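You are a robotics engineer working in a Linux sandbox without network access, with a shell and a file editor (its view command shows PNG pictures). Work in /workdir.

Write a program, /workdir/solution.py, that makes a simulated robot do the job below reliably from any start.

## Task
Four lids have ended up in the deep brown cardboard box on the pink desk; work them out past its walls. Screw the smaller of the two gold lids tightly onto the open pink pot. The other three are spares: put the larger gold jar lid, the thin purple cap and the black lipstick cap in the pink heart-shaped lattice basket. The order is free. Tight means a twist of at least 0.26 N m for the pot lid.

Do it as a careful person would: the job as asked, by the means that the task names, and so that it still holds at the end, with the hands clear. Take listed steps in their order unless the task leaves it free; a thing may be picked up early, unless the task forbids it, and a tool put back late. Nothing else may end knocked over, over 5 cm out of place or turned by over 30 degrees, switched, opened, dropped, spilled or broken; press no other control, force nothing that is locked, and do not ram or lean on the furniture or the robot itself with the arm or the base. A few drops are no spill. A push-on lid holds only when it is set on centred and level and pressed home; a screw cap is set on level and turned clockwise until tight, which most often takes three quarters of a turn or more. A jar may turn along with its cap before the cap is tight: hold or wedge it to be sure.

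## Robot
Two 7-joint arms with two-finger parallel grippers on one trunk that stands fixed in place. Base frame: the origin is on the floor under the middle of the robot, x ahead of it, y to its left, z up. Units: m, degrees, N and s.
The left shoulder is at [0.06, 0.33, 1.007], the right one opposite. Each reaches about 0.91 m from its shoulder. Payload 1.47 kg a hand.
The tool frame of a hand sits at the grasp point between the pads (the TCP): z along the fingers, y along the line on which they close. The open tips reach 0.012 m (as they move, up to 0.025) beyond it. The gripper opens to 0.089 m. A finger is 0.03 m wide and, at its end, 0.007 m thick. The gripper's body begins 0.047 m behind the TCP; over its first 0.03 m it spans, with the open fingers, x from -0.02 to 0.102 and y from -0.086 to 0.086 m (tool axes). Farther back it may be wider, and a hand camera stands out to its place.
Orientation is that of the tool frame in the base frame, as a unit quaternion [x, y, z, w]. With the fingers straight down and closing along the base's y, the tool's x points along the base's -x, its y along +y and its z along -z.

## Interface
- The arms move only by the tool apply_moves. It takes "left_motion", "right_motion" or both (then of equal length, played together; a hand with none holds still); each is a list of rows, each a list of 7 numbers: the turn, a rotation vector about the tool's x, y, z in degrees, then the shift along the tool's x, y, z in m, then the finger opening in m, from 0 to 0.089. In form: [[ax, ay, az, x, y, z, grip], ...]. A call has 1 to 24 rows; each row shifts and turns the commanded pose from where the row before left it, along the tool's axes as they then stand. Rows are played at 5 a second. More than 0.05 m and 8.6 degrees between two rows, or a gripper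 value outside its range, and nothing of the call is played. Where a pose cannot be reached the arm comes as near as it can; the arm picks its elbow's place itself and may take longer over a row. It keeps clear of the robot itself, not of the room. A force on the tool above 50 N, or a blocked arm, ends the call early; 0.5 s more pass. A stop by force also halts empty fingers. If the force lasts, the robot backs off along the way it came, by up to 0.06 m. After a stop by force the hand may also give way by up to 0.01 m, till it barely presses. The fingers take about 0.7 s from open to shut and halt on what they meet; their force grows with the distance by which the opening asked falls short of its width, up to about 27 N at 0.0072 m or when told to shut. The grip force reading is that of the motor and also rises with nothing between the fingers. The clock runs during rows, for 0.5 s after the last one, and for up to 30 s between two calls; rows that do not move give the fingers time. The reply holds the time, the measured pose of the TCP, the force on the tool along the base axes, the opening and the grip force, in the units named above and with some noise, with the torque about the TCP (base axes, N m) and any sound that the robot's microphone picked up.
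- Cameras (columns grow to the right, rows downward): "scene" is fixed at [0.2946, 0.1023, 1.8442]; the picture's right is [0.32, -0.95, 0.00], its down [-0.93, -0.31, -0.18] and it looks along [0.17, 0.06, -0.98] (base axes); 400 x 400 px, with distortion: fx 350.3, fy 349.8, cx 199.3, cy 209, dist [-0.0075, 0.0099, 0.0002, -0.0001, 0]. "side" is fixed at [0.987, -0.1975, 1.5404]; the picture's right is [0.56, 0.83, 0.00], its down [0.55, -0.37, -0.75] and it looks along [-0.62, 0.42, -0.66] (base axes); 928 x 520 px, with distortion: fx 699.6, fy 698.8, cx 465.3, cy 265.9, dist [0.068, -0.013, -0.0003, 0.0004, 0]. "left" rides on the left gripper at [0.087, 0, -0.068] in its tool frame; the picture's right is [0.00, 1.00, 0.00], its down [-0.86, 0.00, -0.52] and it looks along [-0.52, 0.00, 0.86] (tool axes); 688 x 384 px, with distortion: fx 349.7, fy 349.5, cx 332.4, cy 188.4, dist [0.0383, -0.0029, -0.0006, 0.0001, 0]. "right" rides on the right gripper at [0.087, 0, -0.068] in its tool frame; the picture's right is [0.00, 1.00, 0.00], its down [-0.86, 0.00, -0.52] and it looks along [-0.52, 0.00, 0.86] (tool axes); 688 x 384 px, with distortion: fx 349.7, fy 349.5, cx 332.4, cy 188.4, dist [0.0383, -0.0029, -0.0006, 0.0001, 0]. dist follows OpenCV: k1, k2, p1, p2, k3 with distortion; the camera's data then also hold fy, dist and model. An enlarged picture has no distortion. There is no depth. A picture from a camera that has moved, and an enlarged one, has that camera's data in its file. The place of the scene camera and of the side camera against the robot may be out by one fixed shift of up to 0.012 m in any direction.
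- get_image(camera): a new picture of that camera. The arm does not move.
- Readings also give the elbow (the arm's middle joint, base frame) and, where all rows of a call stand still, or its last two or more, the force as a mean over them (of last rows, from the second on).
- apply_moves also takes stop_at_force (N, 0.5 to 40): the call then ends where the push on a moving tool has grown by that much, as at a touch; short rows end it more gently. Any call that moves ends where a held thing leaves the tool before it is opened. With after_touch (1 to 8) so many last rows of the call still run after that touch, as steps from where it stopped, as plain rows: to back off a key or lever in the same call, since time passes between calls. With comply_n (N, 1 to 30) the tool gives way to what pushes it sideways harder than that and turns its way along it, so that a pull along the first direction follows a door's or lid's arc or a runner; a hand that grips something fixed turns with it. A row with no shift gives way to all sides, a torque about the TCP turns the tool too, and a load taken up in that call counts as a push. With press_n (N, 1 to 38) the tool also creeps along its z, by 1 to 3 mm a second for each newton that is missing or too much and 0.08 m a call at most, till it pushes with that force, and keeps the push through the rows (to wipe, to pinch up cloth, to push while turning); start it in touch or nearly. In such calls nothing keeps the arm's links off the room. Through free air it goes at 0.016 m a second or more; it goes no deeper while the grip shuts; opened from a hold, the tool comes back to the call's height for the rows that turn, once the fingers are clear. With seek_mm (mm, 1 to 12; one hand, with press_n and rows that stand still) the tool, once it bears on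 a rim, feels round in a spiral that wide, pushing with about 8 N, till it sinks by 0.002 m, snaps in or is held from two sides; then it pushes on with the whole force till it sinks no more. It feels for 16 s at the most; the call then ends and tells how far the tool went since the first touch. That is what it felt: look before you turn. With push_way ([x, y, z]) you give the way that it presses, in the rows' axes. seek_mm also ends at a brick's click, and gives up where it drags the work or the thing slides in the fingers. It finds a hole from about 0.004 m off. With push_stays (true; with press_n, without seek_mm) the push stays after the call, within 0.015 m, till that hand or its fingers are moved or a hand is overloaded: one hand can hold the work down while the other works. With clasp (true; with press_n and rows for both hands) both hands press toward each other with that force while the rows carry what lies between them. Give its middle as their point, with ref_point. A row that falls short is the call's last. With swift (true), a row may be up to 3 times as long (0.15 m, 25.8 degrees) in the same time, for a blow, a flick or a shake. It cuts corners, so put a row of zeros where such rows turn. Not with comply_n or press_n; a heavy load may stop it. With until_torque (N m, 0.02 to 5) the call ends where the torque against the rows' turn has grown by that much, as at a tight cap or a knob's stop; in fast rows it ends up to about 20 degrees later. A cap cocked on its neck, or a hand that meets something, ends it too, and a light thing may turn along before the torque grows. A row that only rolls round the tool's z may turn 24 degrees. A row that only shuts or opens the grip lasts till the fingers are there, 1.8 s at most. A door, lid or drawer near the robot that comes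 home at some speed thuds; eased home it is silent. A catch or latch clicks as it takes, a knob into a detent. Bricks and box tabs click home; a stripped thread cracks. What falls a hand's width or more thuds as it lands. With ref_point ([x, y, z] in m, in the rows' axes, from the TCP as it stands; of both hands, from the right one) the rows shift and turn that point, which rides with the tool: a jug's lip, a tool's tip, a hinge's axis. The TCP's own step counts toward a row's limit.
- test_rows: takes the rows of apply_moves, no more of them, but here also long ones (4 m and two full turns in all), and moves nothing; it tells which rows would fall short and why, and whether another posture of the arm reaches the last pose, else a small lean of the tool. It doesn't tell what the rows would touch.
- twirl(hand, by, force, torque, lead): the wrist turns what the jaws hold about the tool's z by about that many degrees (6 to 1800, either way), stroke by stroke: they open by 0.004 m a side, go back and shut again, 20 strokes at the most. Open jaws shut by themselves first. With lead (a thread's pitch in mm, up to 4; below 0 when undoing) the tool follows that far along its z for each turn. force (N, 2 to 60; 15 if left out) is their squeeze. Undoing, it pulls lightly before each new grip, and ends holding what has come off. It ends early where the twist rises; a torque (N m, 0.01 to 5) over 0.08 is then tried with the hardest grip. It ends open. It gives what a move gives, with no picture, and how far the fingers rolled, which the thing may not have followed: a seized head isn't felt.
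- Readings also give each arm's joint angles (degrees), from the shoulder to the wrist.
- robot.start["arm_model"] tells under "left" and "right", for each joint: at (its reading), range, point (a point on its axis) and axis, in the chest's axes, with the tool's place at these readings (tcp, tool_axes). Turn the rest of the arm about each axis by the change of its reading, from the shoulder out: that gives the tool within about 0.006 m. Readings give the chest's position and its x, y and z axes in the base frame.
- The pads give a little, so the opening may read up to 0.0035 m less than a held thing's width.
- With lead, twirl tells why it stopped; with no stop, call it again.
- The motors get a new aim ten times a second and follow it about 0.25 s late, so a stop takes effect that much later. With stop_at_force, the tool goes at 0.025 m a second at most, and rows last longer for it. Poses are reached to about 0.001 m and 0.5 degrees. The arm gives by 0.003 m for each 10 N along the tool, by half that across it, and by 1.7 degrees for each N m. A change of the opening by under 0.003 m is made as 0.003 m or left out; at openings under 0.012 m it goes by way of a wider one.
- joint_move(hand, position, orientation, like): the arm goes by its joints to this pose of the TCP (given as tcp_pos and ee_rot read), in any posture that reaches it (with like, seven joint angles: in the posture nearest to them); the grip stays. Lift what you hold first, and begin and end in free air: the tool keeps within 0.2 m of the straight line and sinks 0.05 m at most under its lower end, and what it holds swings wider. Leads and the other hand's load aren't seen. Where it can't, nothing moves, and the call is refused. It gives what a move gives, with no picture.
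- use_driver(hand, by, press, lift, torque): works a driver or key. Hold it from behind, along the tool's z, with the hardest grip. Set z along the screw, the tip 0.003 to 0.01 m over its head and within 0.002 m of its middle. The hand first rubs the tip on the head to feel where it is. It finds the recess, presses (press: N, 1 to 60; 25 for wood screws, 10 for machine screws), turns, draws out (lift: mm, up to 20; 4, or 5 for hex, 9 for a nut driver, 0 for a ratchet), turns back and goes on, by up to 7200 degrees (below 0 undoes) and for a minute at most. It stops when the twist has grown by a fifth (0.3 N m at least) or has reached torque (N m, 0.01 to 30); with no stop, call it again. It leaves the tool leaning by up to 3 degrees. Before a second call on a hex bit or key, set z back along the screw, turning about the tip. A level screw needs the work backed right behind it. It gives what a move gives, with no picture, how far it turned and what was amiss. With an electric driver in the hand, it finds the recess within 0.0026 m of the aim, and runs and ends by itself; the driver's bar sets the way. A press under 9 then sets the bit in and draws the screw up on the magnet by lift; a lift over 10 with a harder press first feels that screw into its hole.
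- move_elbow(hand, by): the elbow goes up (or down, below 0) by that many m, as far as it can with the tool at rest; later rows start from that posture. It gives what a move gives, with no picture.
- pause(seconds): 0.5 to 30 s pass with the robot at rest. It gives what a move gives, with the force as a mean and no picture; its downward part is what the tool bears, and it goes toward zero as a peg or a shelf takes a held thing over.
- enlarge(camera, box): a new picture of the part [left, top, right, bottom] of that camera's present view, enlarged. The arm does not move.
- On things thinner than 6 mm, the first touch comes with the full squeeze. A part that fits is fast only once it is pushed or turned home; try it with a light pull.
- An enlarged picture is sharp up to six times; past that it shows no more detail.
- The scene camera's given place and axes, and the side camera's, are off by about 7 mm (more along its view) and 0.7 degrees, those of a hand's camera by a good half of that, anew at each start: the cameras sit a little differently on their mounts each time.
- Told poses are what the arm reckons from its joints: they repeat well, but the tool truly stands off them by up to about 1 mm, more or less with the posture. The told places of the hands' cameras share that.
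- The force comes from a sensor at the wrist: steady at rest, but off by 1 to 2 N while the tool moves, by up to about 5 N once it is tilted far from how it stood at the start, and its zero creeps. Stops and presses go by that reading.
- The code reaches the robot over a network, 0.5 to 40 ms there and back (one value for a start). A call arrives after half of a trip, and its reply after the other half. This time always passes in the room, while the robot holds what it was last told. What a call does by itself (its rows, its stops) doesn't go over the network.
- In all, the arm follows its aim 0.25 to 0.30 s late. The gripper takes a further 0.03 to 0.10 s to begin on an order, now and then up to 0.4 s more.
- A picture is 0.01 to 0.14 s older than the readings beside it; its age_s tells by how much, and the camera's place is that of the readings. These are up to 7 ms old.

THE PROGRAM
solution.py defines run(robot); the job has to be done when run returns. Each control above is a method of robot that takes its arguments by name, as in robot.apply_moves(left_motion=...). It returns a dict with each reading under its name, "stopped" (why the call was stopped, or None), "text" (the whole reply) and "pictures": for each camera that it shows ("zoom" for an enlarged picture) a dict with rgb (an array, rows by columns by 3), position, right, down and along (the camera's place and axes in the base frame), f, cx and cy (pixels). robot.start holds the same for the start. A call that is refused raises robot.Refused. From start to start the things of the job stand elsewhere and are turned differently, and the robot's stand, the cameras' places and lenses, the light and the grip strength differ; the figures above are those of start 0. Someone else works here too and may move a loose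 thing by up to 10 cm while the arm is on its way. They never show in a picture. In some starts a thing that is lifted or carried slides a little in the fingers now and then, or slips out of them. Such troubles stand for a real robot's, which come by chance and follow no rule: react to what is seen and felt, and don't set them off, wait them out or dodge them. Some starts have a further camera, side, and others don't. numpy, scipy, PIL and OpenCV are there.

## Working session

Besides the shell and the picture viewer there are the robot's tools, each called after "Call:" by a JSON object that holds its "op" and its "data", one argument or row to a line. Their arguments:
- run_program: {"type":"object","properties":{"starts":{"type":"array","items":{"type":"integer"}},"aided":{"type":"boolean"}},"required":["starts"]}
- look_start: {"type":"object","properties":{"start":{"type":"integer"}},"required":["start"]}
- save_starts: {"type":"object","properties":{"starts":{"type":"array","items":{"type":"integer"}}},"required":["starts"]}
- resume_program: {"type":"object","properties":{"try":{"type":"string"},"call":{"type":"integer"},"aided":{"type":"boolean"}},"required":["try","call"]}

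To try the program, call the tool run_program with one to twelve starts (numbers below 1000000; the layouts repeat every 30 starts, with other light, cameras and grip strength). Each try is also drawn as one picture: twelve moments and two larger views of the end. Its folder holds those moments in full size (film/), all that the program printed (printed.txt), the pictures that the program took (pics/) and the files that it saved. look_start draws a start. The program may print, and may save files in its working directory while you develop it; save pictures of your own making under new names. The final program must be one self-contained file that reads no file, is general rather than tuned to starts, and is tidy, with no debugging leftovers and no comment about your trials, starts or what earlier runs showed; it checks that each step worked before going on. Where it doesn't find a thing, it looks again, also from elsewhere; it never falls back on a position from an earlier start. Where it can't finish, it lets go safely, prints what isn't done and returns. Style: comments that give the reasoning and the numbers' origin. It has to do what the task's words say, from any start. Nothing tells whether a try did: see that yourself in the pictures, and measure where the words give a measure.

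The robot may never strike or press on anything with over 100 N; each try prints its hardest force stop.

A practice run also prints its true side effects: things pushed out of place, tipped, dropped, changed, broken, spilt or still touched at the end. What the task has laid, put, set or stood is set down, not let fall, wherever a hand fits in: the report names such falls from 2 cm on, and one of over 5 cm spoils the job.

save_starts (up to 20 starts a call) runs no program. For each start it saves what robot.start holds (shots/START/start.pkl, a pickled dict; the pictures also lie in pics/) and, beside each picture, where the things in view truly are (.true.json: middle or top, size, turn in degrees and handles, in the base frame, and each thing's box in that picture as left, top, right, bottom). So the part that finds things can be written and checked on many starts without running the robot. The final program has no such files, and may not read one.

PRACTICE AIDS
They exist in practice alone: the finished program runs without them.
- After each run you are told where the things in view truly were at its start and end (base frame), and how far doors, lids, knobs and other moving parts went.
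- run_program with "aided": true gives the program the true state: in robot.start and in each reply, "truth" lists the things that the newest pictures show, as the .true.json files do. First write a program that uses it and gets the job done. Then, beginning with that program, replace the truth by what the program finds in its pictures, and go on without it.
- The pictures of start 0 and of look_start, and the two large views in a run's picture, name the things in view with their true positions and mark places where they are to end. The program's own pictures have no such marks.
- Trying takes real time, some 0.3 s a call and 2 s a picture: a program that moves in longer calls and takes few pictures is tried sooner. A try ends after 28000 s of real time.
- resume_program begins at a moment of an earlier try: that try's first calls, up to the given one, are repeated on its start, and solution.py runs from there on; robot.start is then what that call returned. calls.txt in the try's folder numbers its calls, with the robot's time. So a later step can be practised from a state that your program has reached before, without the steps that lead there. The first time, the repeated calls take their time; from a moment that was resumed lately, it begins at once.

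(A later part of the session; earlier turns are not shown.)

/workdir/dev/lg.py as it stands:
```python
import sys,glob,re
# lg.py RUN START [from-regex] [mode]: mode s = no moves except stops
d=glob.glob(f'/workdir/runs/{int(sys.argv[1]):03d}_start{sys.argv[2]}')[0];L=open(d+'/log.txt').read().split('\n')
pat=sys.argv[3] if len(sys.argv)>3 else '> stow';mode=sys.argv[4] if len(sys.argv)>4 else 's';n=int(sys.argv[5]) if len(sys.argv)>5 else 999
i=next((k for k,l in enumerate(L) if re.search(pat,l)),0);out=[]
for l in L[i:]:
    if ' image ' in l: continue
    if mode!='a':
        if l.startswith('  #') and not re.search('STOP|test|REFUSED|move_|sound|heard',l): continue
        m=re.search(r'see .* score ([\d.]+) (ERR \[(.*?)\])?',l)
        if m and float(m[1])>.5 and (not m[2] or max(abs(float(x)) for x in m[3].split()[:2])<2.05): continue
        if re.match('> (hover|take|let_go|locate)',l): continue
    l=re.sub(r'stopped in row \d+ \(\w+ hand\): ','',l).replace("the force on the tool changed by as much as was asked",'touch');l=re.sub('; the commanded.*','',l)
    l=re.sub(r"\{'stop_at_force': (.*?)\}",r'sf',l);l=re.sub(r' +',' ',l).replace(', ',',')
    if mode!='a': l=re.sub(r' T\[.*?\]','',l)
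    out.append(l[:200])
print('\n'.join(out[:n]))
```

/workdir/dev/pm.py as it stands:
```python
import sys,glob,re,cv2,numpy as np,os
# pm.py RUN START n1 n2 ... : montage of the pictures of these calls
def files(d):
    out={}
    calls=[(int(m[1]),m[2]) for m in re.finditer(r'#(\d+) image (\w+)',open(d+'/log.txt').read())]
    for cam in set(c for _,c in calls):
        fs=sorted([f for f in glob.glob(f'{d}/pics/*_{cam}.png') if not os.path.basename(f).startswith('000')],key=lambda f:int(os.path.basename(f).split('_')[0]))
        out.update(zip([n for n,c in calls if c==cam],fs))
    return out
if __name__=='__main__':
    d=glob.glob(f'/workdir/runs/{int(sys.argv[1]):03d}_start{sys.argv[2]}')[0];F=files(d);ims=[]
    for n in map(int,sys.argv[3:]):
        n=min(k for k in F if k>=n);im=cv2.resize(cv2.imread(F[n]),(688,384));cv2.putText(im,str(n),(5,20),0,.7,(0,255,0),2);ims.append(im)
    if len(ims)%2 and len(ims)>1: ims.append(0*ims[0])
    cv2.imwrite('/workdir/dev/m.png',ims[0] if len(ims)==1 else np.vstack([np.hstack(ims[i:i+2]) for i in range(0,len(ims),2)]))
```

Call:
{"op": "run_program", "data": {
  "starts": [11,15,7,2],
  "aided": true
}}

```text
start 11: the program ran to its end; ended at 410 s after 236 calls; force stops 0; side effects: none; picture: runs/025_start11/film.png
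truly, at the start (base frame, m): rose balm pot middle [0.35, 0.038, 0.797], turned 158.0 degrees; jar lid middle [0.545, 0.07, 0.786], turned -90.0 degrees; lattice basket top [0.613, 0.387, 0.779], turned -90.0 degrees; lipstick cap middle [0.485, 0.02, 0.8], turned -90.0 degrees; marker cap middle [0.475, 0.08, 0.808], turned -90.0 degrees; finger ring middle [0.429, 0.251, 0.798], turned -79.0 degrees; gold hair clip middle [0.345, 0.232, 0.78], turned -2.0 degrees; finger ring middle [0.427, 0.282, 0.798], turned -84.0 degrees; finger ring middle [0.472, 0.257, 0.798], turned -82.0 degrees; finger ring middle [0.427, 0.313, 0.798], turned -93.0 degrees; finger ring middle [0.468, 0.284, 0.798], turned -81.0 degrees; finger ring middle [0.469, 0.314, 0.798], turned -80.0 degrees; finger ring middle [0.427, 0.344, 0.798], turned -94.0 degrees; open mailing box middle [0.52, 0.02, 0.82], turned -90.0 degrees; ring tray middle [0.446, 0.329, 0.791], turned -87.0 degrees; finger ring middle [0.464, 0.347, 0.798], turned -79.0 degrees
truly, at the end (base frame, m): rose balm pot middle [0.352, 0.041, 0.797], turned 151.0 degrees; jar lid middle [0.545, 0.07, 0.786], turned -90.0 degrees; lattice basket top [0.613, 0.387, 0.779], turned -90.0 degrees; lipstick cap middle [0.485, 0.02, 0.8], turned -90.0 degrees; marker cap middle [0.475, 0.08, 0.808], turned -90.0 degrees; pot lid middle [0.352, 0.041, 0.817], turned -179.0 degrees; open mailing box middle [0.52, 0.02, 0.82], turned -90.0 degrees; gold hair clip middle [0.345, 0.232, 0.78], turned -2.0 degrees; finger ring middle [0.429, 0.251, 0.798], turned -79.0 degrees; finger ring middle [0.472, 0.257, 0.798], turned -82.0 degrees; finger ring middle [0.427, 0.282, 0.798], turned -84.0 degrees; finger ring middle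 [0.468, 0.284, 0.798], turned -81.0 degrees; finger ring middle [0.427, 0.313, 0.798], turned -93.0 degrees; finger ring middle [0.469, 0.314, 0.798], turned -80.0 degrees; ring tray middle [0.446, 0.329, 0.791], turned -87.0 degrees; finger ring middle [0.427, 0.344, 0.798], turned -94.0 degrees
truly, parts that move: card terminal ok key slides from 0 (shut) to 3 (open) mm: -0 at the start, -0 to -0 on the way, -0 at the end; calculator seven key slides from 0 (shut) to 3 (open) mm: -0 at the start, -0 to -0 on the way, -0 at the end; calculator clear key slides from 0 (shut) to 3 (open) mm: -0 at the start, -0 to -0 on the way, -0 at the end; calculator one key slides from 0 (shut) to 3 (open) mm: -0 at the start, -0 to -0 on the way, -0 at the end; calculator four key slides from 0 (shut) to 3 (open) mm: -0 at the start, -0 to -0 on the way, -0 at the end; calculator zero key slides from 0 (shut) to 3 (open) mm: -0 at the start, -0 to -0 on the way, -0 at the end; calculator two key slides from 0 (shut) to 3 (open) mm: -0 at the start, -0 to -0 on the way, -0 at the end; calculator five key slides from 0 (shut) to 3 (open) mm: -0 at the start, -0 to -0 on the way, -0 at the end
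flip: the left arm cannot take up the planned pose

start 15: the program ran to its end; ended at 64 s after 50 calls; force stops 0; side effects: none; picture: runs/025_start15/film.png
truly, at the start (base frame, m): rose balm pot middle [0.404, 0.113, 0.797], turned 123.0 degrees; jar lid middle [0.595, 0.02, 0.786], turned -90.0 degrees; lattice basket top [0.663, 0.337, 0.779], turned -90.0 degrees; lipstick cap middle [0.535, -0.03, 0.8], turned -90.0 degrees; marker cap middle [0.525, 0.03, 0.808], turned -90.0 degrees; finger ring middle [0.477, 0.263, 0.798], turned -93.0 degrees; finger ring middle [0.477, 0.232, 0.798], turned -84.0 degrees; finger ring middle [0.477, 0.294, 0.798], turned -94.0 degrees; finger ring middle [0.479, 0.201, 0.798], turned -79.0 degrees; finger ring middle [0.475, 0.321, 0.798], turned -78.0 degrees; finger ring middle [0.471, 0.352, 0.798], turned -88.0 degrees; gold hair clip middle [0.395, 0.182, 0.78], turned -2.0 degrees; finger ring middle [0.514, 0.297, 0.798], turned -79.0 degrees; finger ring middle [0.519, 0.264, 0.798], turned -80.0 degrees; finger ring middle [0.518, 0.234, 0.798], turned -81.0 degrees; finger ring middle [0.512, 0.322, 0.798], turned -92.0 degrees
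truly, at the end (base frame, m): rose balm pot middle [0.404, 0.113, 0.797], turned 123.0 degrees; jar lid middle [0.595, 0.02, 0.786], turned -90.0 degrees; lattice basket top [0.663, 0.337, 0.779], turned -90.0 degrees; lipstick cap middle [0.535, -0.03, 0.8], turned -90.0 degrees; marker cap middle [0.525, 0.03, 0.808], turned -90.0 degrees; open mailing box middle [0.57, -0.03, 0.82], turned -90.0 degrees; pot lid middle [0.6, -0.09, 0.786], turned -90.0 degrees; calculator four key middle [0.861, -0.06, 0.789], slid to -0.0 (shut 0.0, open 0.003); calculator seven key middle [0.858, -0.036, 0.79], slid to -0.0 (shut 0.0, open 0.003); calculator one key middle [0.864, -0.084, 0.788], slid to -0.0 (shut 0.0, open 0.003); calculator clear key middle [0.867, -0.108, 0.788], slid to -0.0 (shut 0.0, open 0.003); finger ring middle [0.522, 0.207, 0.798], turned -82.0 degrees; finger ring middle [0.479, 0.201, 0.798], turned -79.0 degrees; flower brooch middle [0.642, 0.195, 0.78], turned -90.0 degrees; calculator five key middle [0.886, -0.057, 0.789], slid to -0.0 (shut 0.0, open 0.003); calculator eight key middle [0.883, -0.033, 0.79], slid to -0.0 (shut 0.0, open 0.003)
truly, parts that move: card terminal ok key slides from 0 (shut) to 3 (open) mm: -0 at the start, -0 to -0 on the way, -0 at the end; calculator seven key slides from 0 (shut) to 3 (open) mm: -0 at the start, -0 to -0 on the way, -0 at the end; calculator four key slides from 0 (shut) to 3 (open) mm: -0 at the start, -0 to -0 on the way, -0 at the end; calculator clear key slides from 0 (shut) to 3 (open) mm: -0 at the start, -0 to -0 on the way, -0 at the end; calculator one key slides from 0 (shut) to 3 (open) mm: -0 at the start, -0 to -0 on the way, -0 at the end; calculator zero key slides from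 0 (shut) to 3 (open) mm: -0 at the start, -0 to -0 on the way, -0 at the end; calculator two key slides from 0 (shut) to 3 (open) mm: -0 at the start, -0 to -0 on the way, -0 at the end; calculator five key slides from 0 (shut) to 3 (open) mm: -0 at the start, -0 to -0 on the way, -0 at the end
pot: the box goes along with what is drawn over its floor

start 7: the program ran to its end; ended at 1404 s after 631 calls; force stops 0; side effects: none; picture: runs/025_start7/film.png
truly, at the start (base frame, m): rose balm pot middle [0.41, 0.152, 0.797], turned -96.0 degrees; jar lid middle [0.595, 0.07, 0.786], turned -90.0 degrees; lattice basket top [0.663, 0.387, 0.779], turned -90.0 degrees; lipstick cap middle [0.535, 0.02, 0.8], turned -90.0 degrees; marker cap middle [0.525, 0.08, 0.808], turned -90.0 degrees; open mailing box middle [0.57, 0.02, 0.82], turned -90.0 degrees; pot lid middle [0.6, -0.04, 0.786], turned -90.0 degrees; gold hair clip middle [0.395, 0.232, 0.78], turned -2.0 degrees; finger ring middle [0.479, 0.251, 0.798], turned -79.0 degrees; finger ring middle [0.477, 0.282, 0.798], turned -84.0 degrees; finger ring middle [0.477, 0.313, 0.798], turned -93.0 degrees; finger ring middle [0.477, 0.344, 0.798], turned -94.0 degrees
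truly, at the end (base frame, m): rose balm pot middle [0.41, 0.151, 0.797], turned -96.0 degrees; jar lid middle [0.663, 0.402, 0.786], turned 60.0 degrees; lattice basket top [0.662, 0.384, 0.779], turned -90.0 degrees; lipstick cap middle [0.586, 0.285, 0.786], turned -79.0 degrees; marker cap middle [0.665, 0.368, 0.801], turned 78.0 degrees; pot lid middle [0.41, 0.151, 0.819], turned -30.0 degrees; finger ring middle [0.477, 0.313, 0.798], turned -93.0 degrees; finger ring middle [0.477, 0.344, 0.798], turned -94.0 degrees; finger ring middle [0.475, 0.371, 0.798], turned -78.0 degrees; finger ring middle [0.477, 0.282, 0.798], turned -84.0 degrees; finger ring middle [0.471, 0.402, 0.798], turned -88.0 degrees; finger ring middle [0.479, 0.251, 0.798], turned -79.0 degrees; gold hair clip middle [0.395, 0.232, 0.78], turned -2.0 degrees; finger ring middle [0.514, 0.347, 0.798], turned -79.0 degrees; finger ring middle [0.512, 0.372, 0.798], turned -92.0 degrees; finger ring middle [0.519, 0.314, 0.798], turned -80.0 degrees
truly, parts that move: card terminal ok key slides from 0 (shut) to 3 (open) mm: -0 at the start, -0 to 1.3 on the way, -0 at the end; calculator seven key slides from 0 (shut) to 3 (open) mm: -0 at the start, -0 to -0 on the way, -0 at the end; calculator clear key slides from 0 (shut) to 3 (open) mm: -0 at the start, -0 to -0 on the way, -0 at the end; calculator one key slides from 0 (shut) to 3 (open) mm: -0 at the start, -0 to -0 on the way, -0 at the end; calculator four key slides from 0 (shut) to 3 (open) mm: -0 at the start, -0 to -0 on the way, -0 at the end; calculator zero key slides from 0 (shut) to 3 (open) mm: -0 at the start, -0 to -0 on the way, -0 at the end; calculator two key slides from 0 (shut) to 3 (open) mm: -0 at the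 start, -0 to -0 on the way, -0 at the end; calculator five key slides from 0 (shut) to 3 (open) mm: -0 at the start, -0 to -0 on the way, -0 at the end
put the purple cap in the basket: the purple cap slipped out of the fingers
put the purple cap in the basket: the purple cap slipped out of the fingers
put the purple cap in the basket: the purple cap did not go down into the basket
put the lipstick cap in the basket: the lipstick cap slipped out of the fingers
put the lipstick cap in the basket: the lipstick cap slipped out of the fingers
put the lipstick cap in the basket: the fingers missed the lipstick cap
put the lipstick cap in the basket: the fingers missed the lipstick cap
put the lipstick cap in the basket: the fingertips did not come down on the lipstick cap
put the lipstick cap in the basket: the fingertips did not come down on the lipstick cap
put the lipstick cap in the basket: the fingertips did not come down on the lipstick cap
put the lipstick cap in the basket: stopped in row 10 (left hand): the arm was blocked (upper arm on something outside); the commanded pose is now the
put the lipstick cap in the basket: the fingertips did not come down on the lipstick cap
put the lipstick cap in the basket: stopped in row 24 (left hand): the arm was blocked (upper arm on something outside); the commanded pose is now the
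put the lipstick cap in the basket: the left arm cannot take up the planned pose
put the lipstick cap in the basket: the left arm cannot take up the planned pose
NOT DONE: put the lipstick cap in the basket

start 2: the program ran to its end; ended at 707 s after 375 calls; force stops 0; side effects: none; picture: runs/025_start2/film.png
truly, at the start (base frame, m): rose balm pot middle [0.407, -0.121, 0.797], turned -46.0 degrees; jar lid middle [0.595, 0.02, 0.786], turned -90.0 degrees; lattice basket top [0.663, 0.337, 0.779], turned -90.0 degrees; lipstick cap middle [0.535, -0.03, 0.8], turned -90.0 degrees; marker cap middle [0.525, 0.03, 0.808], turned -90.0 degrees; gold hair clip middle [0.395, 0.182, 0.78], turned -2.0 degrees; finger ring middle [0.479, 0.202, 0.798], turned -79.0 degrees; finger ring middle [0.477, 0.232, 0.798], turned -84.0 degrees; open mailing box middle [0.57, -0.03, 0.82], turned -90.0 degrees; finger ring middle [0.477, 0.263, 0.798], turned -93.0 degrees; finger ring middle [0.477, 0.294, 0.798], turned -94.0 degrees; finger ring middle [0.522, 0.207, 0.798], turned -82.0 degrees; finger ring middle [0.518, 0.234, 0.798], turned -81.0 degrees; finger ring middle [0.475, 0.321, 0.798], turned -78.0 degrees; pot lid middle [0.6, -0.09, 0.786], turned -90.0 degrees; finger ring middle [0.519, 0.264, 0.798], turned -80.0 degrees
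truly, at the end (base frame, m): rose balm pot middle [0.408, -0.121, 0.797], turned -46.0 degrees; jar lid middle [0.662, 0.352, 0.786], turned -64.0 degrees; lattice basket top [0.661, 0.338, 0.779], turned -89.0 degrees; lipstick cap middle [0.681, 0.368, 0.803], turned -26.0 degrees; marker cap middle [0.669, 0.316, 0.801], turned -100.0 degrees; finger ring middle [0.471, 0.352, 0.798], turned -88.0 degrees; finger ring middle [0.475, 0.321, 0.798], turned -78.0 degrees; finger ring middle [0.477, 0.294, 0.798], turned -94.0 degrees; finger ring middle [0.477, 0.263, 0.798], turned -93.0 degrees; pot lid middle [0.408, -0.121, 0.819], turned 43.0 degrees; finger ring middle [0.477, 0.232, 0.798], turned -84.0 degrees; finger ring middle [0.512, 0.322, 0.798], turned -92.0 degrees; finger ring middle [0.513, 0.355, 0.798], turned -86.0 degrees; finger ring middle [0.513, 0.297, 0.798], turned -79.0 degrees; finger ring middle [0.479, 0.202, 0.798], turned -79.0 degrees; finger ring middle [0.519, 0.264, 0.798], turned -80.0 degrees
truly, parts that move: card terminal ok key slides from 0 (shut) to 3 (open) mm: -0 at the start, -0 to -0 on the way, -0 at the end; calculator seven key slides from 0 (shut) to 3 (open) mm: -0 at the start, -0 to -0 on the way, -0 at the end; calculator clear key slides from 0 (shut) to 3 (open) mm: -0 at the start, -0 to -0 on the way, -0 at the end; calculator one key slides from 0 (shut) to 3 (open) mm: -0 at the start, -0 to -0 on the way, -0 at the end; calculator four key slides from 0 (shut) to 3 (open) mm: -0 at the start, -0 to -0 on the way, -0 at the end; calculator zero key slides from 0 (shut) to 3 (open) mm: -0 at the start, -0 to -0 on the way, -0 at the end; calculator two key slides from 0 (shut) to 3 (open) mm: -0 at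 the start, -0 to -0 on the way, -0 at the end; calculator five key slides from 0 (shut) to 3 (open) mm: -0 at the start, -0 to -0 on the way, -0 at the end
put the jar lid in the basket: the jar lid slipped out of the fingers
put the purple cap in the basket: the purple cap slipped out of the fingers
put the purple cap in the basket: the purple cap slipped out of the fingers
put the purple cap in the basket: the purple cap did not go down into the basket
put the lipstick cap in the basket: the lipstick cap slipped out of the fingers
put the lipstick cap in the basket: the lipstick cap slipped out of the fingers
screw the lid onto the pot: the pot lid slipped out of the fingers
```

```bash
cd /workdir/dev; grep -v "apply\|move_" ../runs/025_start15/log.txt | cut -c1-170 | tail -40; echo; python3 lg.py 025 11 'turn_over' s 20 | cut -c1-260; grep "test " ../runs/025_start11/log.txt | cut -c1-250
```

```text
   see pot [0.4064 0.1107 0.7933 0.     0.    ] score 0.64 ERR [ 2.4 -2.3 -3.7] tilt 0 yaw 123.0
   see pot [0.5289 0.0422 0.7973 0.     0.    ] score 0.25 ERR [124.9 -70.8   0.3] tilt 0 yaw 123.0
   see pot [0.6639 0.2566 0.7933 0.     0.    ] score 0.40 ERR [259.9 143.6  -3.7] tilt 0 yaw 123.0
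   see pot [0.5248 0.0246 0.7973 0.     0.    ] score 0.25 ERR [120.8 -88.4   0.3] tilt 0 yaw 123.0
   see pot [0.4047 0.1118 0.7933 0.     0.    ] score 0.70 ERR [ 0.7 -1.3 -3.7] tilt 0 yaw 123.0
   see pot [0.5612 0.0275 0.7973 0.     0.    ] score 0.37 ERR [157.2 -85.5   0.3] tilt 0 yaw 123.0
   see pot [0.3973 0.1175 0.7933 0.     0.    ] score 0.70 ERR [-6.7  4.5 -3.7] tilt 0 yaw 123.0
   see pot [0.5562 0.0257 0.7973 0.     0.    ] score 0.30 ERR [152.2 -87.3   0.3] tilt 0 yaw 123.0
   see pot [ 0.8407 -0.0936  0.7933  0.      0.    ] score 0.34 ERR [ 436.7 -206.6   -3.7] tilt 0 yaw 123.0
   see pot [ 0.6098 -0.1008  0.7973  0.      0.    ] score 0.50 ERR [ 205.8 -213.8    0.3] tilt 0 yaw 123.0
   see pot [0.7476 0.2115 0.7933 0.     0.    ] score 0.25 ERR [343.6  98.5  -3.7] tilt 0 yaw 123.0
   see pot [0.556  0.0189 0.7973 0.     0.    ] score 0.35 ERR [152.  -94.1   0.3] tilt 0 yaw 123.0
   see pot [ 0.4011 -0.0999  0.7933  0.      0.    ] score 0.27 ERR [  -2.9 -212.9   -3.7] tilt 0 yaw 123.0
   see pot None score 0.00 
   see pot [ 0.4827 -0.1899  0.7933  0.      0.    ] score 0.40 ERR [  78.7 -302.9   -3.7] tilt 0 yaw 123.0
   see pot [ 0.5174 -0.0248  0.7973  0.      0.    ] score 0.33 ERR [ 113.4 -137.8    0.3] tilt 0 yaw 123.0
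   see pot [ 0.8456 -0.1092  0.7933  0.      0.    ] score 0.34 ERR [ 441.6 -222.2   -3.7] tilt 0 yaw 123.0
   see pot None score 0.00 
   see pot [ 0.4167 -0.1176  0.7933  0.      0.    ] score 0.24 ERR [  12.7 -230.6   -3.7] tilt 0 yaw 123.0
   level 0.7713 [ 0.5707 -0.0308  0.8163]
> close_pot 
> locate  right pot lid
  #50 image right
   see box [ 0.539  -0.0579  0.8163 89.5     0.    ] score 0.55 ERR [-31.  -27.9  -3.7] tilt 0 yaw -90.0
   see pot lid [ 0.5975 -0.0883  0.7823  0.      0.    ] score 0.95 ERR [-2.5  1.7 -3.7] tilt 0 yaw -90.0
   see jar lid [0.5922 0.0242 0.7823 0.     0.    ] score 0.43 ERR [-2.8  4.2 -3.7] tilt 0 yaw -90.0
   see jar lid [0.5922 0.0242 0.7823 0.     0.    ] score 0.43 ERR [-2.8  4.2 -3.7] tilt 0 yaw -90.0
   see jar lid None score 0.00 
   see purple cap [0.5228 0.0266 0.8048 0.     0.    ] score 0.00 ERR [-2.2 -3.4 -3.2] tilt 0 yaw -90.0
   see purple cap None score 0.00 
   see purple cap None score 0.00 
   see lipstick cap [ 0.5434 -0.0412  0.7963  0.      0.    ] score 0.18 ERR [  8.4 -11.2  -3.7] tilt 0 yaw -90.0
   see lipstick cap [0.5321 0.0224 0.7963 0.     0.    ] score 0.46 ERR [-2.9 52.4 -3.7] tilt 0 yaw -90.0
   see lipstick cap None score 0.00 
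> pick  right pot lid 
    plan_grasp [ 0.5975 -0.0883  0.7989] [314.   0.   0.] room -0.0037 w0.061 [0. 0. 0.]
> slide  right pot lid 
!! pot: the box goes along with what is drawn over its floor
> make_safe 
cpu 17

> turn_over right
 #73 t110.0 move_ r n0 {'by': 0.15} p[0.5281,-0.0269,0.9155] a[310. 1. -0.] F[-0.3,-0.2,-0.1] w0.0608 g28.3 J7 -96.5 e[ 0.19 -0.26 1.27] H[2.2 0.4 0.2]/0/0 
> put_back left
 #85 t132.8 move_ l n0 {'by': 0.15} p[0.5203,0.035,1.0049] a[ 90. 90. -45.] F[0.2,-0.2,0.3] w0.0596 g28.0 J7 -175.0 e[0.23 0.52 1.16] H[ 0.6 0.2 -1.2]/90/89 
 #86 test left row 5,6 (row 5: joint 1,7 at its end (1 is at the shoulder); short by 0.004 m and 8.0 degrees; another posture of the arm reaches the last pose)
!! flip: the left arm cannot take up the planned pose
> make_safe 
> put_back left
 #87 t133.6 move_ l n0 {'by': 0.15} p[0.5201,0.0349,1.0049] a[ 90. 90. -45.] F[0.3,-0.2,0.3] w0.0596 g27.8 J7 -174.9 e[0.23 0.52 1.16] H[ 0.5 0. -1.3]/90/89 
 #88 test left row 5,6 (row 5: joint 1,7 at its end (1 is at the shoulder); short by 0.004 m and 8.0 degrees; another posture of the arm reaches the last pose)
 #89 t138.1 apply l n10 sf p[0.5197,0.034,0.9149] a[ 90. 90. -45.] F[-0.4,-0.7,1.5] w0.0596 g27.9 J7 -174.9 e[0.26 0.55 1.07] H[ 0.2 -0.3 -1.2]/90/90 STOP touch
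 #90 t139.4 apply l n3 p[0.5194,0.0351,0.9148] a[ 90. 90. -45.] F[-0.1,-0.4,0.1] w0.0676 g0.1 J7 -174.8 e[0.25 0.55 1.07] ['heard: thud']
 #92 t141.8 move_ l n0 {'by': 0.15} p[0.5195,0.0351,0.9148] a[ 90. 90. -45.] F[-0.1,-0.4,0.1] w0.0888 g0.0 J7 -174.8 e[0.26 0.55 1.07] 
 see pot lid [ 0.5222 0.0243 0.786 -89.7171 0. ] score 0.10 ERR [-46.8 60.3 -0. ] tilt 180 yaw -37.0
 see pot lid [ 0.5703 -0.0395 0.786 0. 0. ] score 0.96 ERR [ 1.3 -3.5 -0. ] tilt 180 yaw -37.0
 see lipstick cap [0.4865 0.0177 0.8 0. 0. ] score 0.21 ERR [ 1.5 -2.3 -0. ] tilt 0 yaw -90.0
 see lipstick cap [0.4994 0.0059 0.8 0. 0. ] score 0.27 ERR [ 14.4 -14.1 -0. ] tilt 0 yaw -90.0
 see lipstick cap [ 0.3906 -0.0035 0.796 0. 0. ] score 0.05 ERR [-94.4 -23.5 -4. ] tilt 0 yaw -90.0
> pick right pot lid 
 plan_grasp [ 0.569 -0.0373 0.8026] [152. 0. 0.] room -0.0091 w0.061 [0. 0. 0.]
  #86 test left row 5, 6 (row 5: joint 1, 7 at its end (1 is at the shoulder); short by 0.004 m and 8.0 degrees; another posture of the arm reaches the last pose)
  #88 test left row 5, 6 (row 5: joint 1, 7 at its end (1 is at the shoulder); short by 0.004 m and 8.0 degrees; another posture of the arm reaches the last pose)
```

```bash
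cd /workdir/dev; grep "image" ../runs/025_start15/log.txt | tr '\n' ' '; python3 pm.py 25 15 3 12 26 50; grep "see \(jar\|purple\|lip\|box\)" ../runs/025_start15/log.txt | head -60 | cut -c1-130 | awk '{print}' | grep -v None | head -50
```

```text
  #5 image left   #8 image left   #11 image left   #14 image left   #17 image left   #20 image left   #23 image left   #29 image right   #32 image right   #35 image right   #38 image right   #41 image right   #44 image right   #47 image right   #50 image right    see box [ 0.576 -0.042  0.812  0.     0.   ] score 0.51 
   see jar lid [0.5963 0.0201 0.7823 0.     0.    ] score 0.93 ERR [ 1.3  0.1 -3.7] tilt 0 yaw -90.0
   see jar lid [0.5961 0.0186 0.7823 0.     0.    ] score 0.93 ERR [ 1.1 -1.4 -3.7] tilt 0 yaw -90.0
   see jar lid [0.5961 0.0201 0.7823 0.     0.    ] score 0.89 ERR [ 1.1  0.1 -3.7] tilt 0 yaw -90.0
   see jar lid [0.5964 0.0197 0.7823 0.     0.    ] score 0.95 ERR [ 1.4 -0.3 -3.7] tilt 0 yaw -90.0
   see jar lid [0.5956 0.0189 0.7823 0.     0.    ] score 0.82 ERR [ 0.6 -1.1 -3.7] tilt 0 yaw -90.0
   see jar lid [0.5969 0.0205 0.7823 0.     0.    ] score 0.95 ERR [ 1.9  0.5 -3.7] tilt 0 yaw -90.0
   see jar lid [0.5965 0.0196 0.7823 0.     0.    ] score 0.61 ERR [ 1.5 -0.4 -3.7] tilt 0 yaw -90.0
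   see jar lid [0.5926 0.0238 0.7823 0.     0.    ] score 0.72 ERR [-2.4  3.8 -3.7] tilt 0 yaw -90.0
   see jar lid [ 0.6069 -0.0788  0.7823  0.      0.    ] score 0.28 ERR [ 11.9 -98.8  -3.7] tilt 0 yaw -90.0
   see jar lid [ 0.4708 -0.1282  0.7783  0.      0.    ] score 0.07 ERR [-124.2 -148.2   -7.7] tilt 0 yaw -90.0
   see jar lid [0.5937 0.0274 0.7823 0.     0.    ] score 0.60 ERR [-1.3  7.4 -3.7] tilt 0 yaw -90.0
   see jar lid [0.5929 0.0256 0.7823 0.     0.    ] score 0.54 ERR [-2.1  5.6 -3.7] tilt 0 yaw -90.0
   see jar lid [0.5923 0.0203 0.7823 0.     0.    ] score 0.65 ERR [-2.7  0.3 -3.7] tilt 0 yaw -90.0
   see jar lid [0.5925 0.0256 0.7823 0.     0.    ] score 0.75 ERR [-2.5  5.6 -3.7] tilt 0 yaw -90.0
   see jar lid [0.5906 0.0213 0.7823 0.     0.    ] score 0.45 ERR [-4.4  1.3 -3.7] tilt 0 yaw -90.0
   see jar lid [ 0.4956 -0.1082  0.7783  0.      0.    ] score 0.21 ERR [ -99.4 -128.2   -7.7] tilt 0 yaw -90.0
   see purple cap [0.5255 0.0301 0.8048 0.     0.    ] score 0.97 ERR [ 0.5  0.1 -3.2] tilt 0 yaw -90.0
   see purple cap [0.5261 0.0283 0.8048 0.     0.    ] score 0.97 ERR [ 1.1 -1.7 -3.2] tilt 0 yaw -90.0
   see purple cap [0.5258 0.0302 0.8048 0.     0.    ] score 0.80 ERR [ 0.8  0.2 -3.2] tilt 0 yaw -90.0
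   see purple cap [0.5258 0.0296 0.8048 0.     0.    ] score 0.99 ERR [ 0.8 -0.4 -3.2] tilt 0 yaw -90.0
   see purple cap [0.5249 0.0284 0.8048 0.     0.    ] score 0.98 ERR [-0.1 -1.6 -3.2] tilt 0 yaw -90.0
   see purple cap [0.5266 0.0308 0.8048 0.     0.    ] score 0.98 ERR [ 1.6  0.8 -3.2] tilt 0 yaw -90.0
   see purple cap [0.527  0.0289 0.8048 0.     0.    ] score 0.99 ERR [ 2.  -1.1 -3.2] tilt 0 yaw -90.0
   see purple cap [0.5206 0.0339 0.8048 0.     0.    ] score 0.89 ERR [-4.4  3.9 -3.2] tilt 0 yaw -90.0
   see purple cap [0.5221 0.0387 0.8048 0.     0.    ] score 0.90 ERR [-2.9  8.7 -3.2] tilt 0 yaw -90.0
   see purple cap [0.5212 0.0357 0.8048 0.     0.    ] score 0.87 ERR [-3.8  5.7 -3.2] tilt 0 yaw -90.0
   see purple cap [0.5187 0.0425 0.8048 0.     0.    ] score 0.87 ERR [-6.3 12.5 -3.2] tilt 0 yaw -90.0
   see lipstick cap [ 0.5349 -0.03    0.7963  0.      0.    ] score 0.82 ERR [-0.1 -0.  -3.7] tilt 0 yaw -90.0
   see lipstick cap [ 0.5365 -0.032   0.7963  0.      0.    ] score 0.84 ERR [ 1.5 -2.  -3.7] tilt 0 yaw -90.0
   see lipstick cap [ 0.536  -0.0301  0.7963  0.      0.    ] score 0.81 ERR [ 1.  -0.1 -3.7] tilt 0 yaw -90.0
   see lipstick cap [ 0.536  -0.0309  0.7963  0.      0.    ] score 0.78 ERR [ 1.  -0.9 -3.7] tilt 0 yaw -90.0
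   see lipstick cap [ 0.5351 -0.0316  0.7963  0.      0.    ] score 0.81 ERR [ 0.1 -1.6 -3.7] tilt 0 yaw -90.0
   see lipstick cap [ 0.5373 -0.0314  0.7963  0.      0.    ] score 0.92 ERR [ 2.3 -1.4 -3.7] tilt 0 yaw -90.0
   see lipstick cap [ 0.5372 -0.0308  0.7963  0.      0.    ] score 0.87 ERR [ 2.2 -0.8 -3.7] tilt 0 yaw -90.0
   see lipstick cap [ 0.5311 -0.0276  0.7963  0.      0.    ] score 0.81 ERR [-3.9  2.4 -3.7] tilt 0 yaw -90.0
   see lipstick cap [ 0.5356 -0.0261  0.7963  0.      0.    ] score 0.83 ERR [ 0.6  3.9 -3.7] tilt 0 yaw -90.0
   see lipstick cap [ 0.5328 -0.0233  0.7963  0.      0.    ] score 0.60 ERR [-2.2  6.7 -3.7] tilt 0 yaw -90.0
   see lipstick cap [0.5297 0.0194 0.7963 0.     0.    ] score 0.40 ERR [-5.3 49.4 -3.7] tilt 0 yaw -90.0
   see lipstick cap [  0.5004  -0.1545   0.7823 144.75    90.    ] score 0.20 ERR [ -34.6 -124.5  -17.7] tilt 0 yaw -90.0
   see lipstick cap [ 0.5309 -0.0309  0.7963  0.      0.    ] score 0.83 ERR [-4.1 -0.9 -3.7] tilt 0 yaw -90.0
   see lipstick cap [ 0.5309 -0.0275  0.7963  0.      0.    ] score 0.71 ERR [-4.1  2.5 -3.7] tilt 0 yaw -90.0
   see lipstick cap [ 0.5334 -0.0223  0.7963  0.      0.    ] score 0.87 ERR [-1.6  7.7 -3.7] tilt 0 yaw -90.0
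   see box [ 0.539  -0.0579  0.8163 89.5     0.    ] score 0.55 ERR [-31.  -27.9  -3.7] tilt 0 yaw -90.0
   see jar lid [0.5922 0.0242 0.7823 0.     0.    ] score 0.43 ERR [-2.8  4.2 -3.7] tilt 0 yaw -90.0
   see jar lid [0.5922 0.0242 0.7823 0.     0.    ] score 0.43 ERR [-2.8  4.2 -3.7] tilt 0 yaw -90.0
   see purple cap [0.5228 0.0266 0.8048 0.     0.    ] score 0.00 ERR [-2.2 -3.4 -3.2] tilt 0 yaw -90.0
   see lipstick cap [ 0.5434 -0.0412  0.7963  0.      0.    ] score 0.18 ERR [  8.4 -11.2  -3.7] tilt 0 yaw -90.0
   see lipstick cap [0.5321 0.0224 0.7963 0.     0.    ] score 0.46 ERR [-2.9 52.4 -3.7] tilt 0 yaw -90.0
```

View /workdir/dev/m.png

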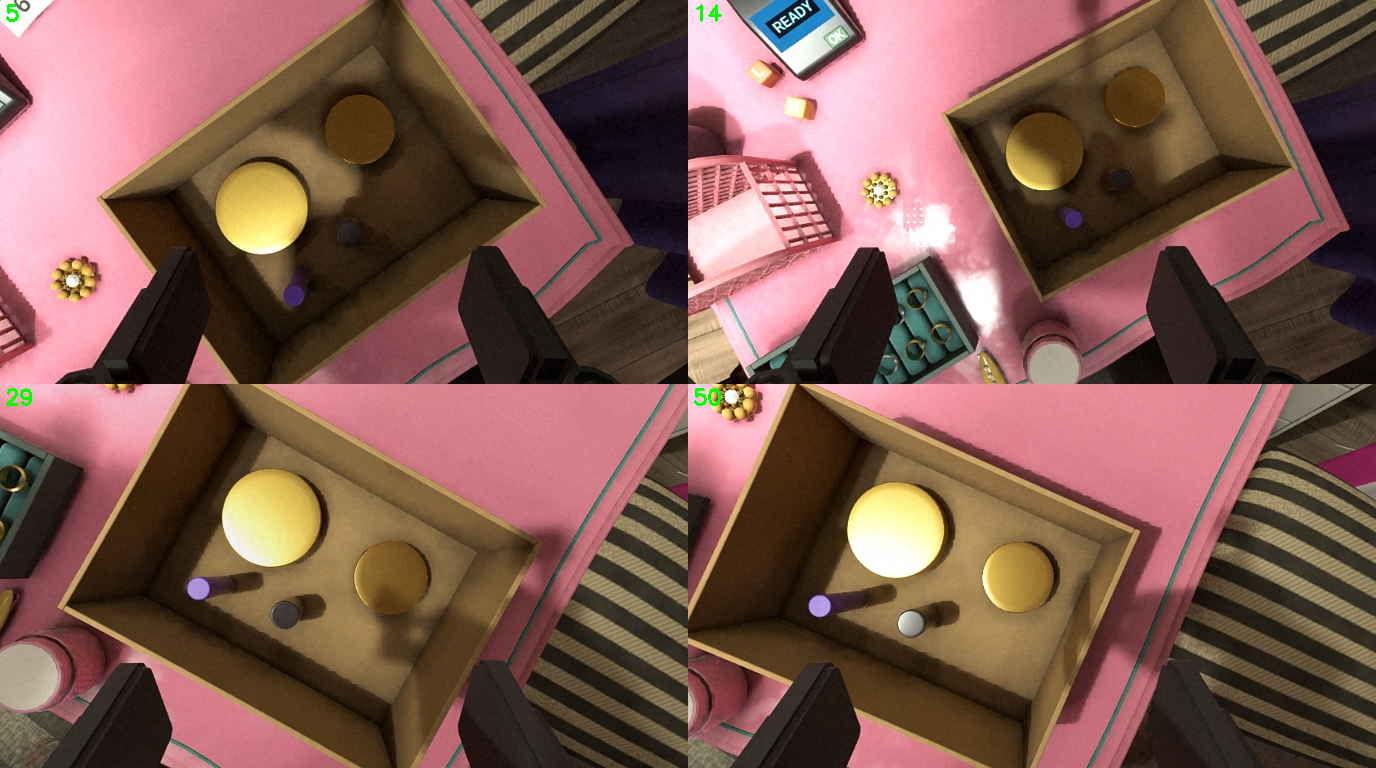

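```bash
cd /workdir/dev; grep -h "mount" ../runs/02[0-5]*/log.txt | cut -c1-100 | paste - - | cut -c1-200; grep mount ../runs/025_start15/log.txt; ls *.py; python3 pm.py 25 15 32 35 38 41 44 47
```

```text
   mount (array([-0.0031,  0.0032, -0.002 , -0.0072,  0.0028,  0.0013]), 512)	   mount (array([ 0.    ,  0.0018, -0.0014, -0.0021,  0.0009,  0.0007]), 186)
  #244 t399.4 apply l n10 {'until_torque': 0.15} p[0.4613, 0.1542, 0.8518] a[209. -26.  11.] F[0.5, 	   mount (array([-0.001 , -0.0022, -0.0018,  0.0026,  0.0043,  0.0032]), 410)
   mount (array([ 0.0021,  0.002 ,  0.0016, -0.0061,  0.007 ,  0.0016]), 214)	  #267 t451.4 apply l n10 {'until_torque': 0.15} p[0.4119, -0.2111, 0.8521] a[238. -26.  11.] F[-0.2
   mount (array([-0.0007, -0.0003,  0.0039,  0.002 ,  0.0081,  0.0046]), 560)	   mount (array([ 0.0006, -0.0021,  0.0034,  0.0018, -0.0037,  0.0038]), 143)
   mount (array([ 0.001 , -0.0017, -0.0014, -0.0004, -0.0079,  0.0027]), 752)	   mount (array([ 0.0024,  0.0006, -0.0044,  0.0001,  0.008 , -0.0006]), 265)
   mount [-0.0007  0.0012 -0.0029  0.0011 -0.0005 -0.0055]	   mount [-0.0009 -0.003  -0.0035 -0.0018  0.0093 -0.0014]
  #240 t382.8 apply l n10 {'until_torque': 0.15} p[0.397, -0.0582, 0.8527] a[243. -25.  14.] F[-0.3,	   mount [ 0.0024 -0.0028 -0.0024  0.0119  0.0018  0.0012]
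   mount [-0.0001 -0.0013  0.0013 -0.0067  0.0027 -0.0016]	  #115 t184.9 apply l n10 {'until_torque': 0.15} p[0.4518, -0.0055, 0.8529] a[226. -25.  13.] F[0.6,
   mount [ 0.0012  0.0014 -0.0071 -0.0078  0.004   0.    ]	   mount [ 0.0054  0.0017 -0.0008 -0.0001  0.0016  0.0097]
  #336 t590.2 apply r n10 {'until_torque': 0.15} p[0.562, -0.2151, 0.851] a[141. -25. -14.] F[-0.6, 	   mount [-0.0019  0.0031  0.0023 -0.0006 -0.0016  0.0061]
   mount [-0.0004 -0.0051  0.0047  0.0039 -0.0037  0.0001]	  #126 t203.4 apply l n10 {'until_torque': 0.15} p[0.3611, 0.0404, 0.852] a[228. -25.  13.] F[0.3, 0
  #169 t269.7 apply l n10 {'until_torque': 0.15} p[0.3686, 0.0534, 0.8522] a[239. -27.   6.] F[-0.7,	   mount [ 0.0022 -0.0059 -0.0039  0.0048 -0.0071  0.0039]
   mount [-0.0019 -0.      0.004  -0.0053  0.0051  0.0102]	  #126 t206.0 apply l n10 {'until_torque': 0.15} p[0.4113, -0.0162, 0.8511] a[215. -21.  18.] F[-0.6
   mount [ 0.0009 -0.0016 -0.001   0.0001 -0.0083  0.004 ]	   mount [ 0.0022  0.0011 -0.0061  0.0014  0.0084  0.0014]
  #126 t201.0 apply l n10 {'until_torque': 0.15} p[0.3607, -0.0095, 0.852] a[219. -22.  17.] F[-1.2,	   mount [ 0.0011  0.001  -0.0064 -0.0082  0.0039 -0.0001]
   mount [ 0.0053  0.0009 -0.0011 -0.0029  0.0017  0.0097]	  #358 t594.8 apply r n10 {'until_torque': 0.15} p[0.5618, -0.216, 0.8516] a[143. -24. -15.] F[-0.6,
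   mount [-0.0016  0.0022 -0.0002  0.0048  0.0091  0.0041]	   mount [ 0.0045  0.0031 -0.0027  0.0005 -0.0065 -0.0024]
   mount [ 0.0018  0.0045 -0.0047  0.0073  0.0074  0.0037]	   mount [ 0.0029 -0.0038 -0.0012  0.0046  0.0109 -0.0019]
   mount [-0.003  -0.0009  0.0013  0.0051 -0.0017  0.002 ]	   mount [ 0.0028  0.0018  0.0037  0.0014 -0.0013  0.0022]
   mount [-0.0007  0.0013 -0.0031  0.0014 -0.0003 -0.006 ]	   mount [-0.0008 -0.0032 -0.0042 -0.0023  0.0096 -0.0024]
  #244 t406.9 apply l n10 {'until_torque': 0.15} p[0.4, -0.0587, 0.8524] a[236. -25.  14.] F[0.6, 0.	   mount [ 0.0073 -0.0003  0.0036  0.0048  0.0029 -0.0071]
   mount [0.0037 0.0041 0.0064 0.0001 0.0026 0.0024]	  #224 t390.5 apply l n10 {'until_torque': 0.15} p[0.3653, 0.0516, 0.8524] a[237. -27.   8.] F[-0.5,
   mount [ 0.0014 -0.0009 -0.0072 -0.0034 -0.0035 -0.0045]	   mount [ 0.001  -0.0009 -0.0018  0.0002  0.0025 -0.0013]
  #226 t387.0 apply l n10 {'until_torque': 0.15} p[0.4127, -0.0759, 0.8519] a[238. -27.   9.] F[0.8,	   mount [-0.0003 -0.0007 -0.0011  0.0018  0.002   0.0049]
   mount [-0.0007  0.0007 -0.0034  0.0031  0.004   0.0012]	  #216 t374.2 apply l n10 {'until_torque': 0.15} p[0.4525, -0.0469, 0.8522] a[228. -25.  13.] F[-1.0
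   mount [ 0.0011  0.0011 -0.0073 -0.0085  0.0038 -0.0006]	   mount [ 0.0052  0.0006 -0.0001 -0.0032  0.0017  0.0092]
  #299 t539.2 apply r n10 {'until_torque': 0.15} p[0.5637, -0.2145, 0.8518] a[139. -25. -13.] F[-0.5	   mount [-0.0018  0.0022 -0.0007  0.0051  0.0094  0.0041]
   mount [ 0.0041  0.0033 -0.0026  0.0011 -0.006  -0.0014]	  #219 t381.0 apply l n10 {'until_torque': 0.15} p[0.4374, 0.1282, 0.8529] a[213. -27.   9.] F[1.2, 
   mount [-0.0016  0.0032  0.0004 -0.0022 -0.0026  0.0053]	   mount [-0.0015 -0.005   0.0048  0.0035 -0.0024  0.0039]
  #224 t358.4 apply l n10 {'until_torque': 0.15} p[0.3615, 0.0397, 0.8526] a[227. -25.  13.] F[-1.3,	  #266 t424.4 apply l n10 {'until_torque': 0.15} p[0.3654, 0.0504, 0.8516] a[242. -27.   5.] F[-0.5
   mount [ 0.0019  0.0044 -0.0046  0.007   0.0068  0.0037]	   mount [ 0.0041 -0.0047 -0.0029  0.0027  0.0093 -0.0005]
  #381 t600.0 apply l n10 {'until_torque': 0.15} p[0.3679, 0.056, 0.8522] a[214. -22.  18.] F[-1.0, 	   mount [ 0.0023  0.0039 -0.0046 -0.0104 -0.0023  0.    ]
   mount [ 0.0065  0.0017  0.0027  0.0024 -0.0043  0.0066]	  #213 t376.3 apply l n10 {'until_torque': 0.15} p[0.3554, 0.064, 0.8516] a[252. -28.   3.] F[0.1, -
   mount [-0.0004  0.0012 -0.0063 -0.0065  0.0009  0.0015]	   mount [ 0.0009 -0.0006  0.005   0.0054  0.0103  0.0039]
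   mount [ 0.0001  0.0036 -0.0021  0.0004 -0.0017  0.0082]	   mount [-0.0008 -0.0012 -0.004  -0.0002 -0.0025  0.0001]
   mount [-0.0031 -0.0011  0.0011  0.005  -0.0015  0.0013]	   mount [ 0.0021  0.0013  0.0004  0.0002 -0.0002  0.0037]
   mount [-0.0004  0.0012 -0.0063 -0.0065  0.0009  0.0015]
   mount [ 0.0009 -0.0006  0.005   0.0054  0.0103  0.0039]
build.py
collect_tail.py
data.py
debug_tail.py
ed.py
geo.py
lg.py
lib0.py
mk.py
mont.py
pm.py
summ.py
t1.py
t_basket.py
t_basket2.py
t_black.py
t_black2.py
t_black3.py
t_box.py
t_cal.py
t_decoy.py
t_fine.py
t_flow.py
t_gold.py
t_gold2.py
t_lying.py
t_map.py
t_plan.py
t_see.py
t_std.py
t_things.py
tw.py
vis.py
x.py
```

View /workdir/dev/m.png

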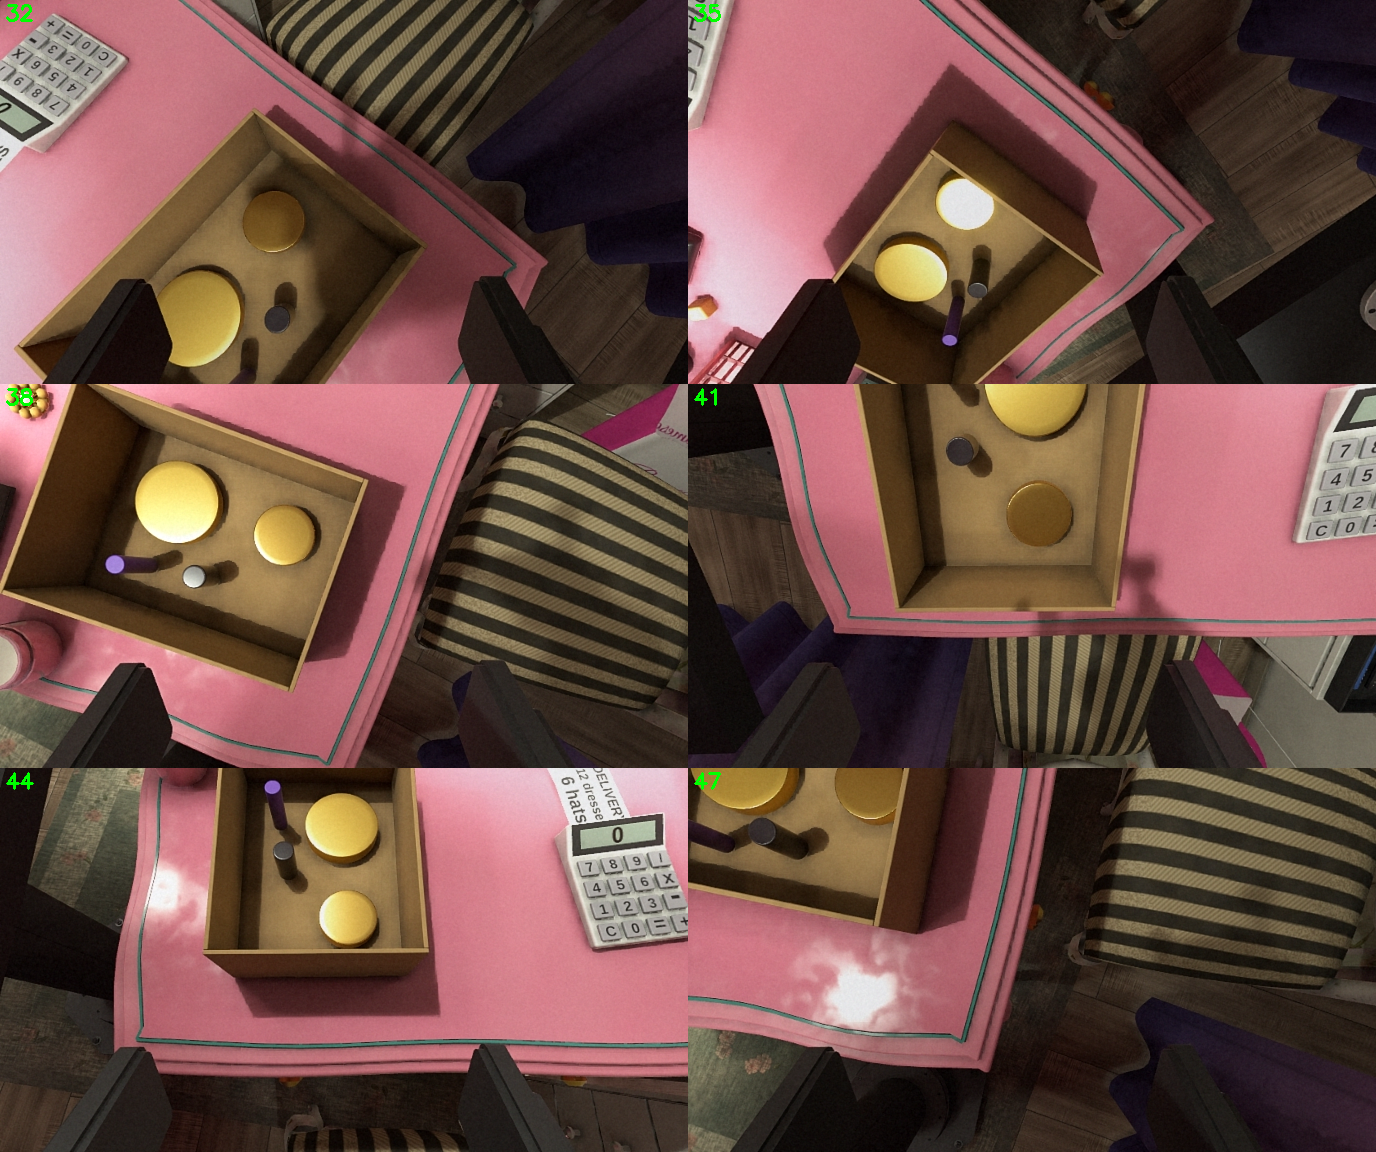

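```bash
cd /workdir/dev; cat t_cal.py; cat t_plan.py | head -30; ls -d ../runs/*/ | while read d; do [ -f $d/looks.pkl ] && echo -n "$(basename $d) "; done; echo; ls ../runs | grep "01[45]_" | wc -l
```

```text
import sys,time;sys.path.insert(0,'/workdir/dev')
from data import *
np.set_printoptions(suppress=True,linewidth=200,precision=2)
S=src()
E0=pickle.load(open('dev/E.pkl','rb'));E={}
f=lambda e:np.r_[e[:3]*1000,np.degrees(e[3:])]
for d in RUNS:
    T=truth(int(d.split('start')[-1]))
    for cam in('right','left'):
        P=calibrated(S,d,cam)
        t=time.time();e,n,m=S.mounting_error(P,T['box']+[0,.15*(cam=='left'),.02]);t=time.time()-t;E[d,cam]=e
        print(d[-8:],cam,f(e),n,m,'diff',f(e-E0[d,cam]),round(t,1))
pickle.dump(E,open('dev/E2.pkl','wb'))
import sys,time;sys.path.insert(0,'/workdir/dev')
from data import *
S=src();np.set_printoptions(precision=3,suppress=True,linewidth=200)
class R: pass
def ang(rot):
    y=rot[:,1];yaw=S.bearing(y)-90;r=(S.turn(S.Z,yaw)@S.FINGERS_DOWN).T@rot
    return np.round([yaw%360,np.degrees(np.arctan2(r[0,2],r[0,0])),np.degrees(np.arcsin(np.clip(y[2],-1,1)))])
def desk(s):
    r=R();r.start=pickle.load(open(f'/workdir/shots/{s}/start.pkl','rb'));d=S.Desk(r);T=truth(s);d.level=.775
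    for t,k in zip(d.things,('box','basket','pot','lid','jar','purple','black')): S.put(t,np.r_[T[k],0,0])
    d.box.centre[2]+=.045
    return d
if __name__=='__main__':
  for s in range(30):
    d=desk(s);L,Rr=d.arms;pot=d.pot
    if not L.reaches(pot.centre+.12*S.Z): L,Rr=Rr,L
    t=time.time();p=S.plan_tightening(L,Rr,pot,S.at_height(pot.centre,pot.top+S.GRIP_HEIGHT),[d.box,d.basket])
    print(s,L.name[0],pot.centre[:2],ang(p.rot)[0],f'{p.room:.4f}',ang(p.way[0].rot),round(p.way[1].pos[0]-pot.centre[0],3),round(S.apart(p.way[1].pos-Rr.wrist_back*p.way[1].rot[:,2],Rr.shoulder),3),ang(p.way[1].rot)[0],round(time.time()-t,1))
018_start1 018_start14 018_start22 018_start3 018_start5 018_start9 019_start1 019_start22 019_start5 019_start9 020_start19 020_start22 020_start5 020_start9 021_start0 021_start1 021_start10 021_start20 021_start25 021_start9 022_start10 022_start13 022_start3 022_start7 023_start0 023_start4 023_start6 023_start8 024_start10 024_start13 024_start20 024_start3 025_start11 025_start15 025_start2 025_start7 
12
```

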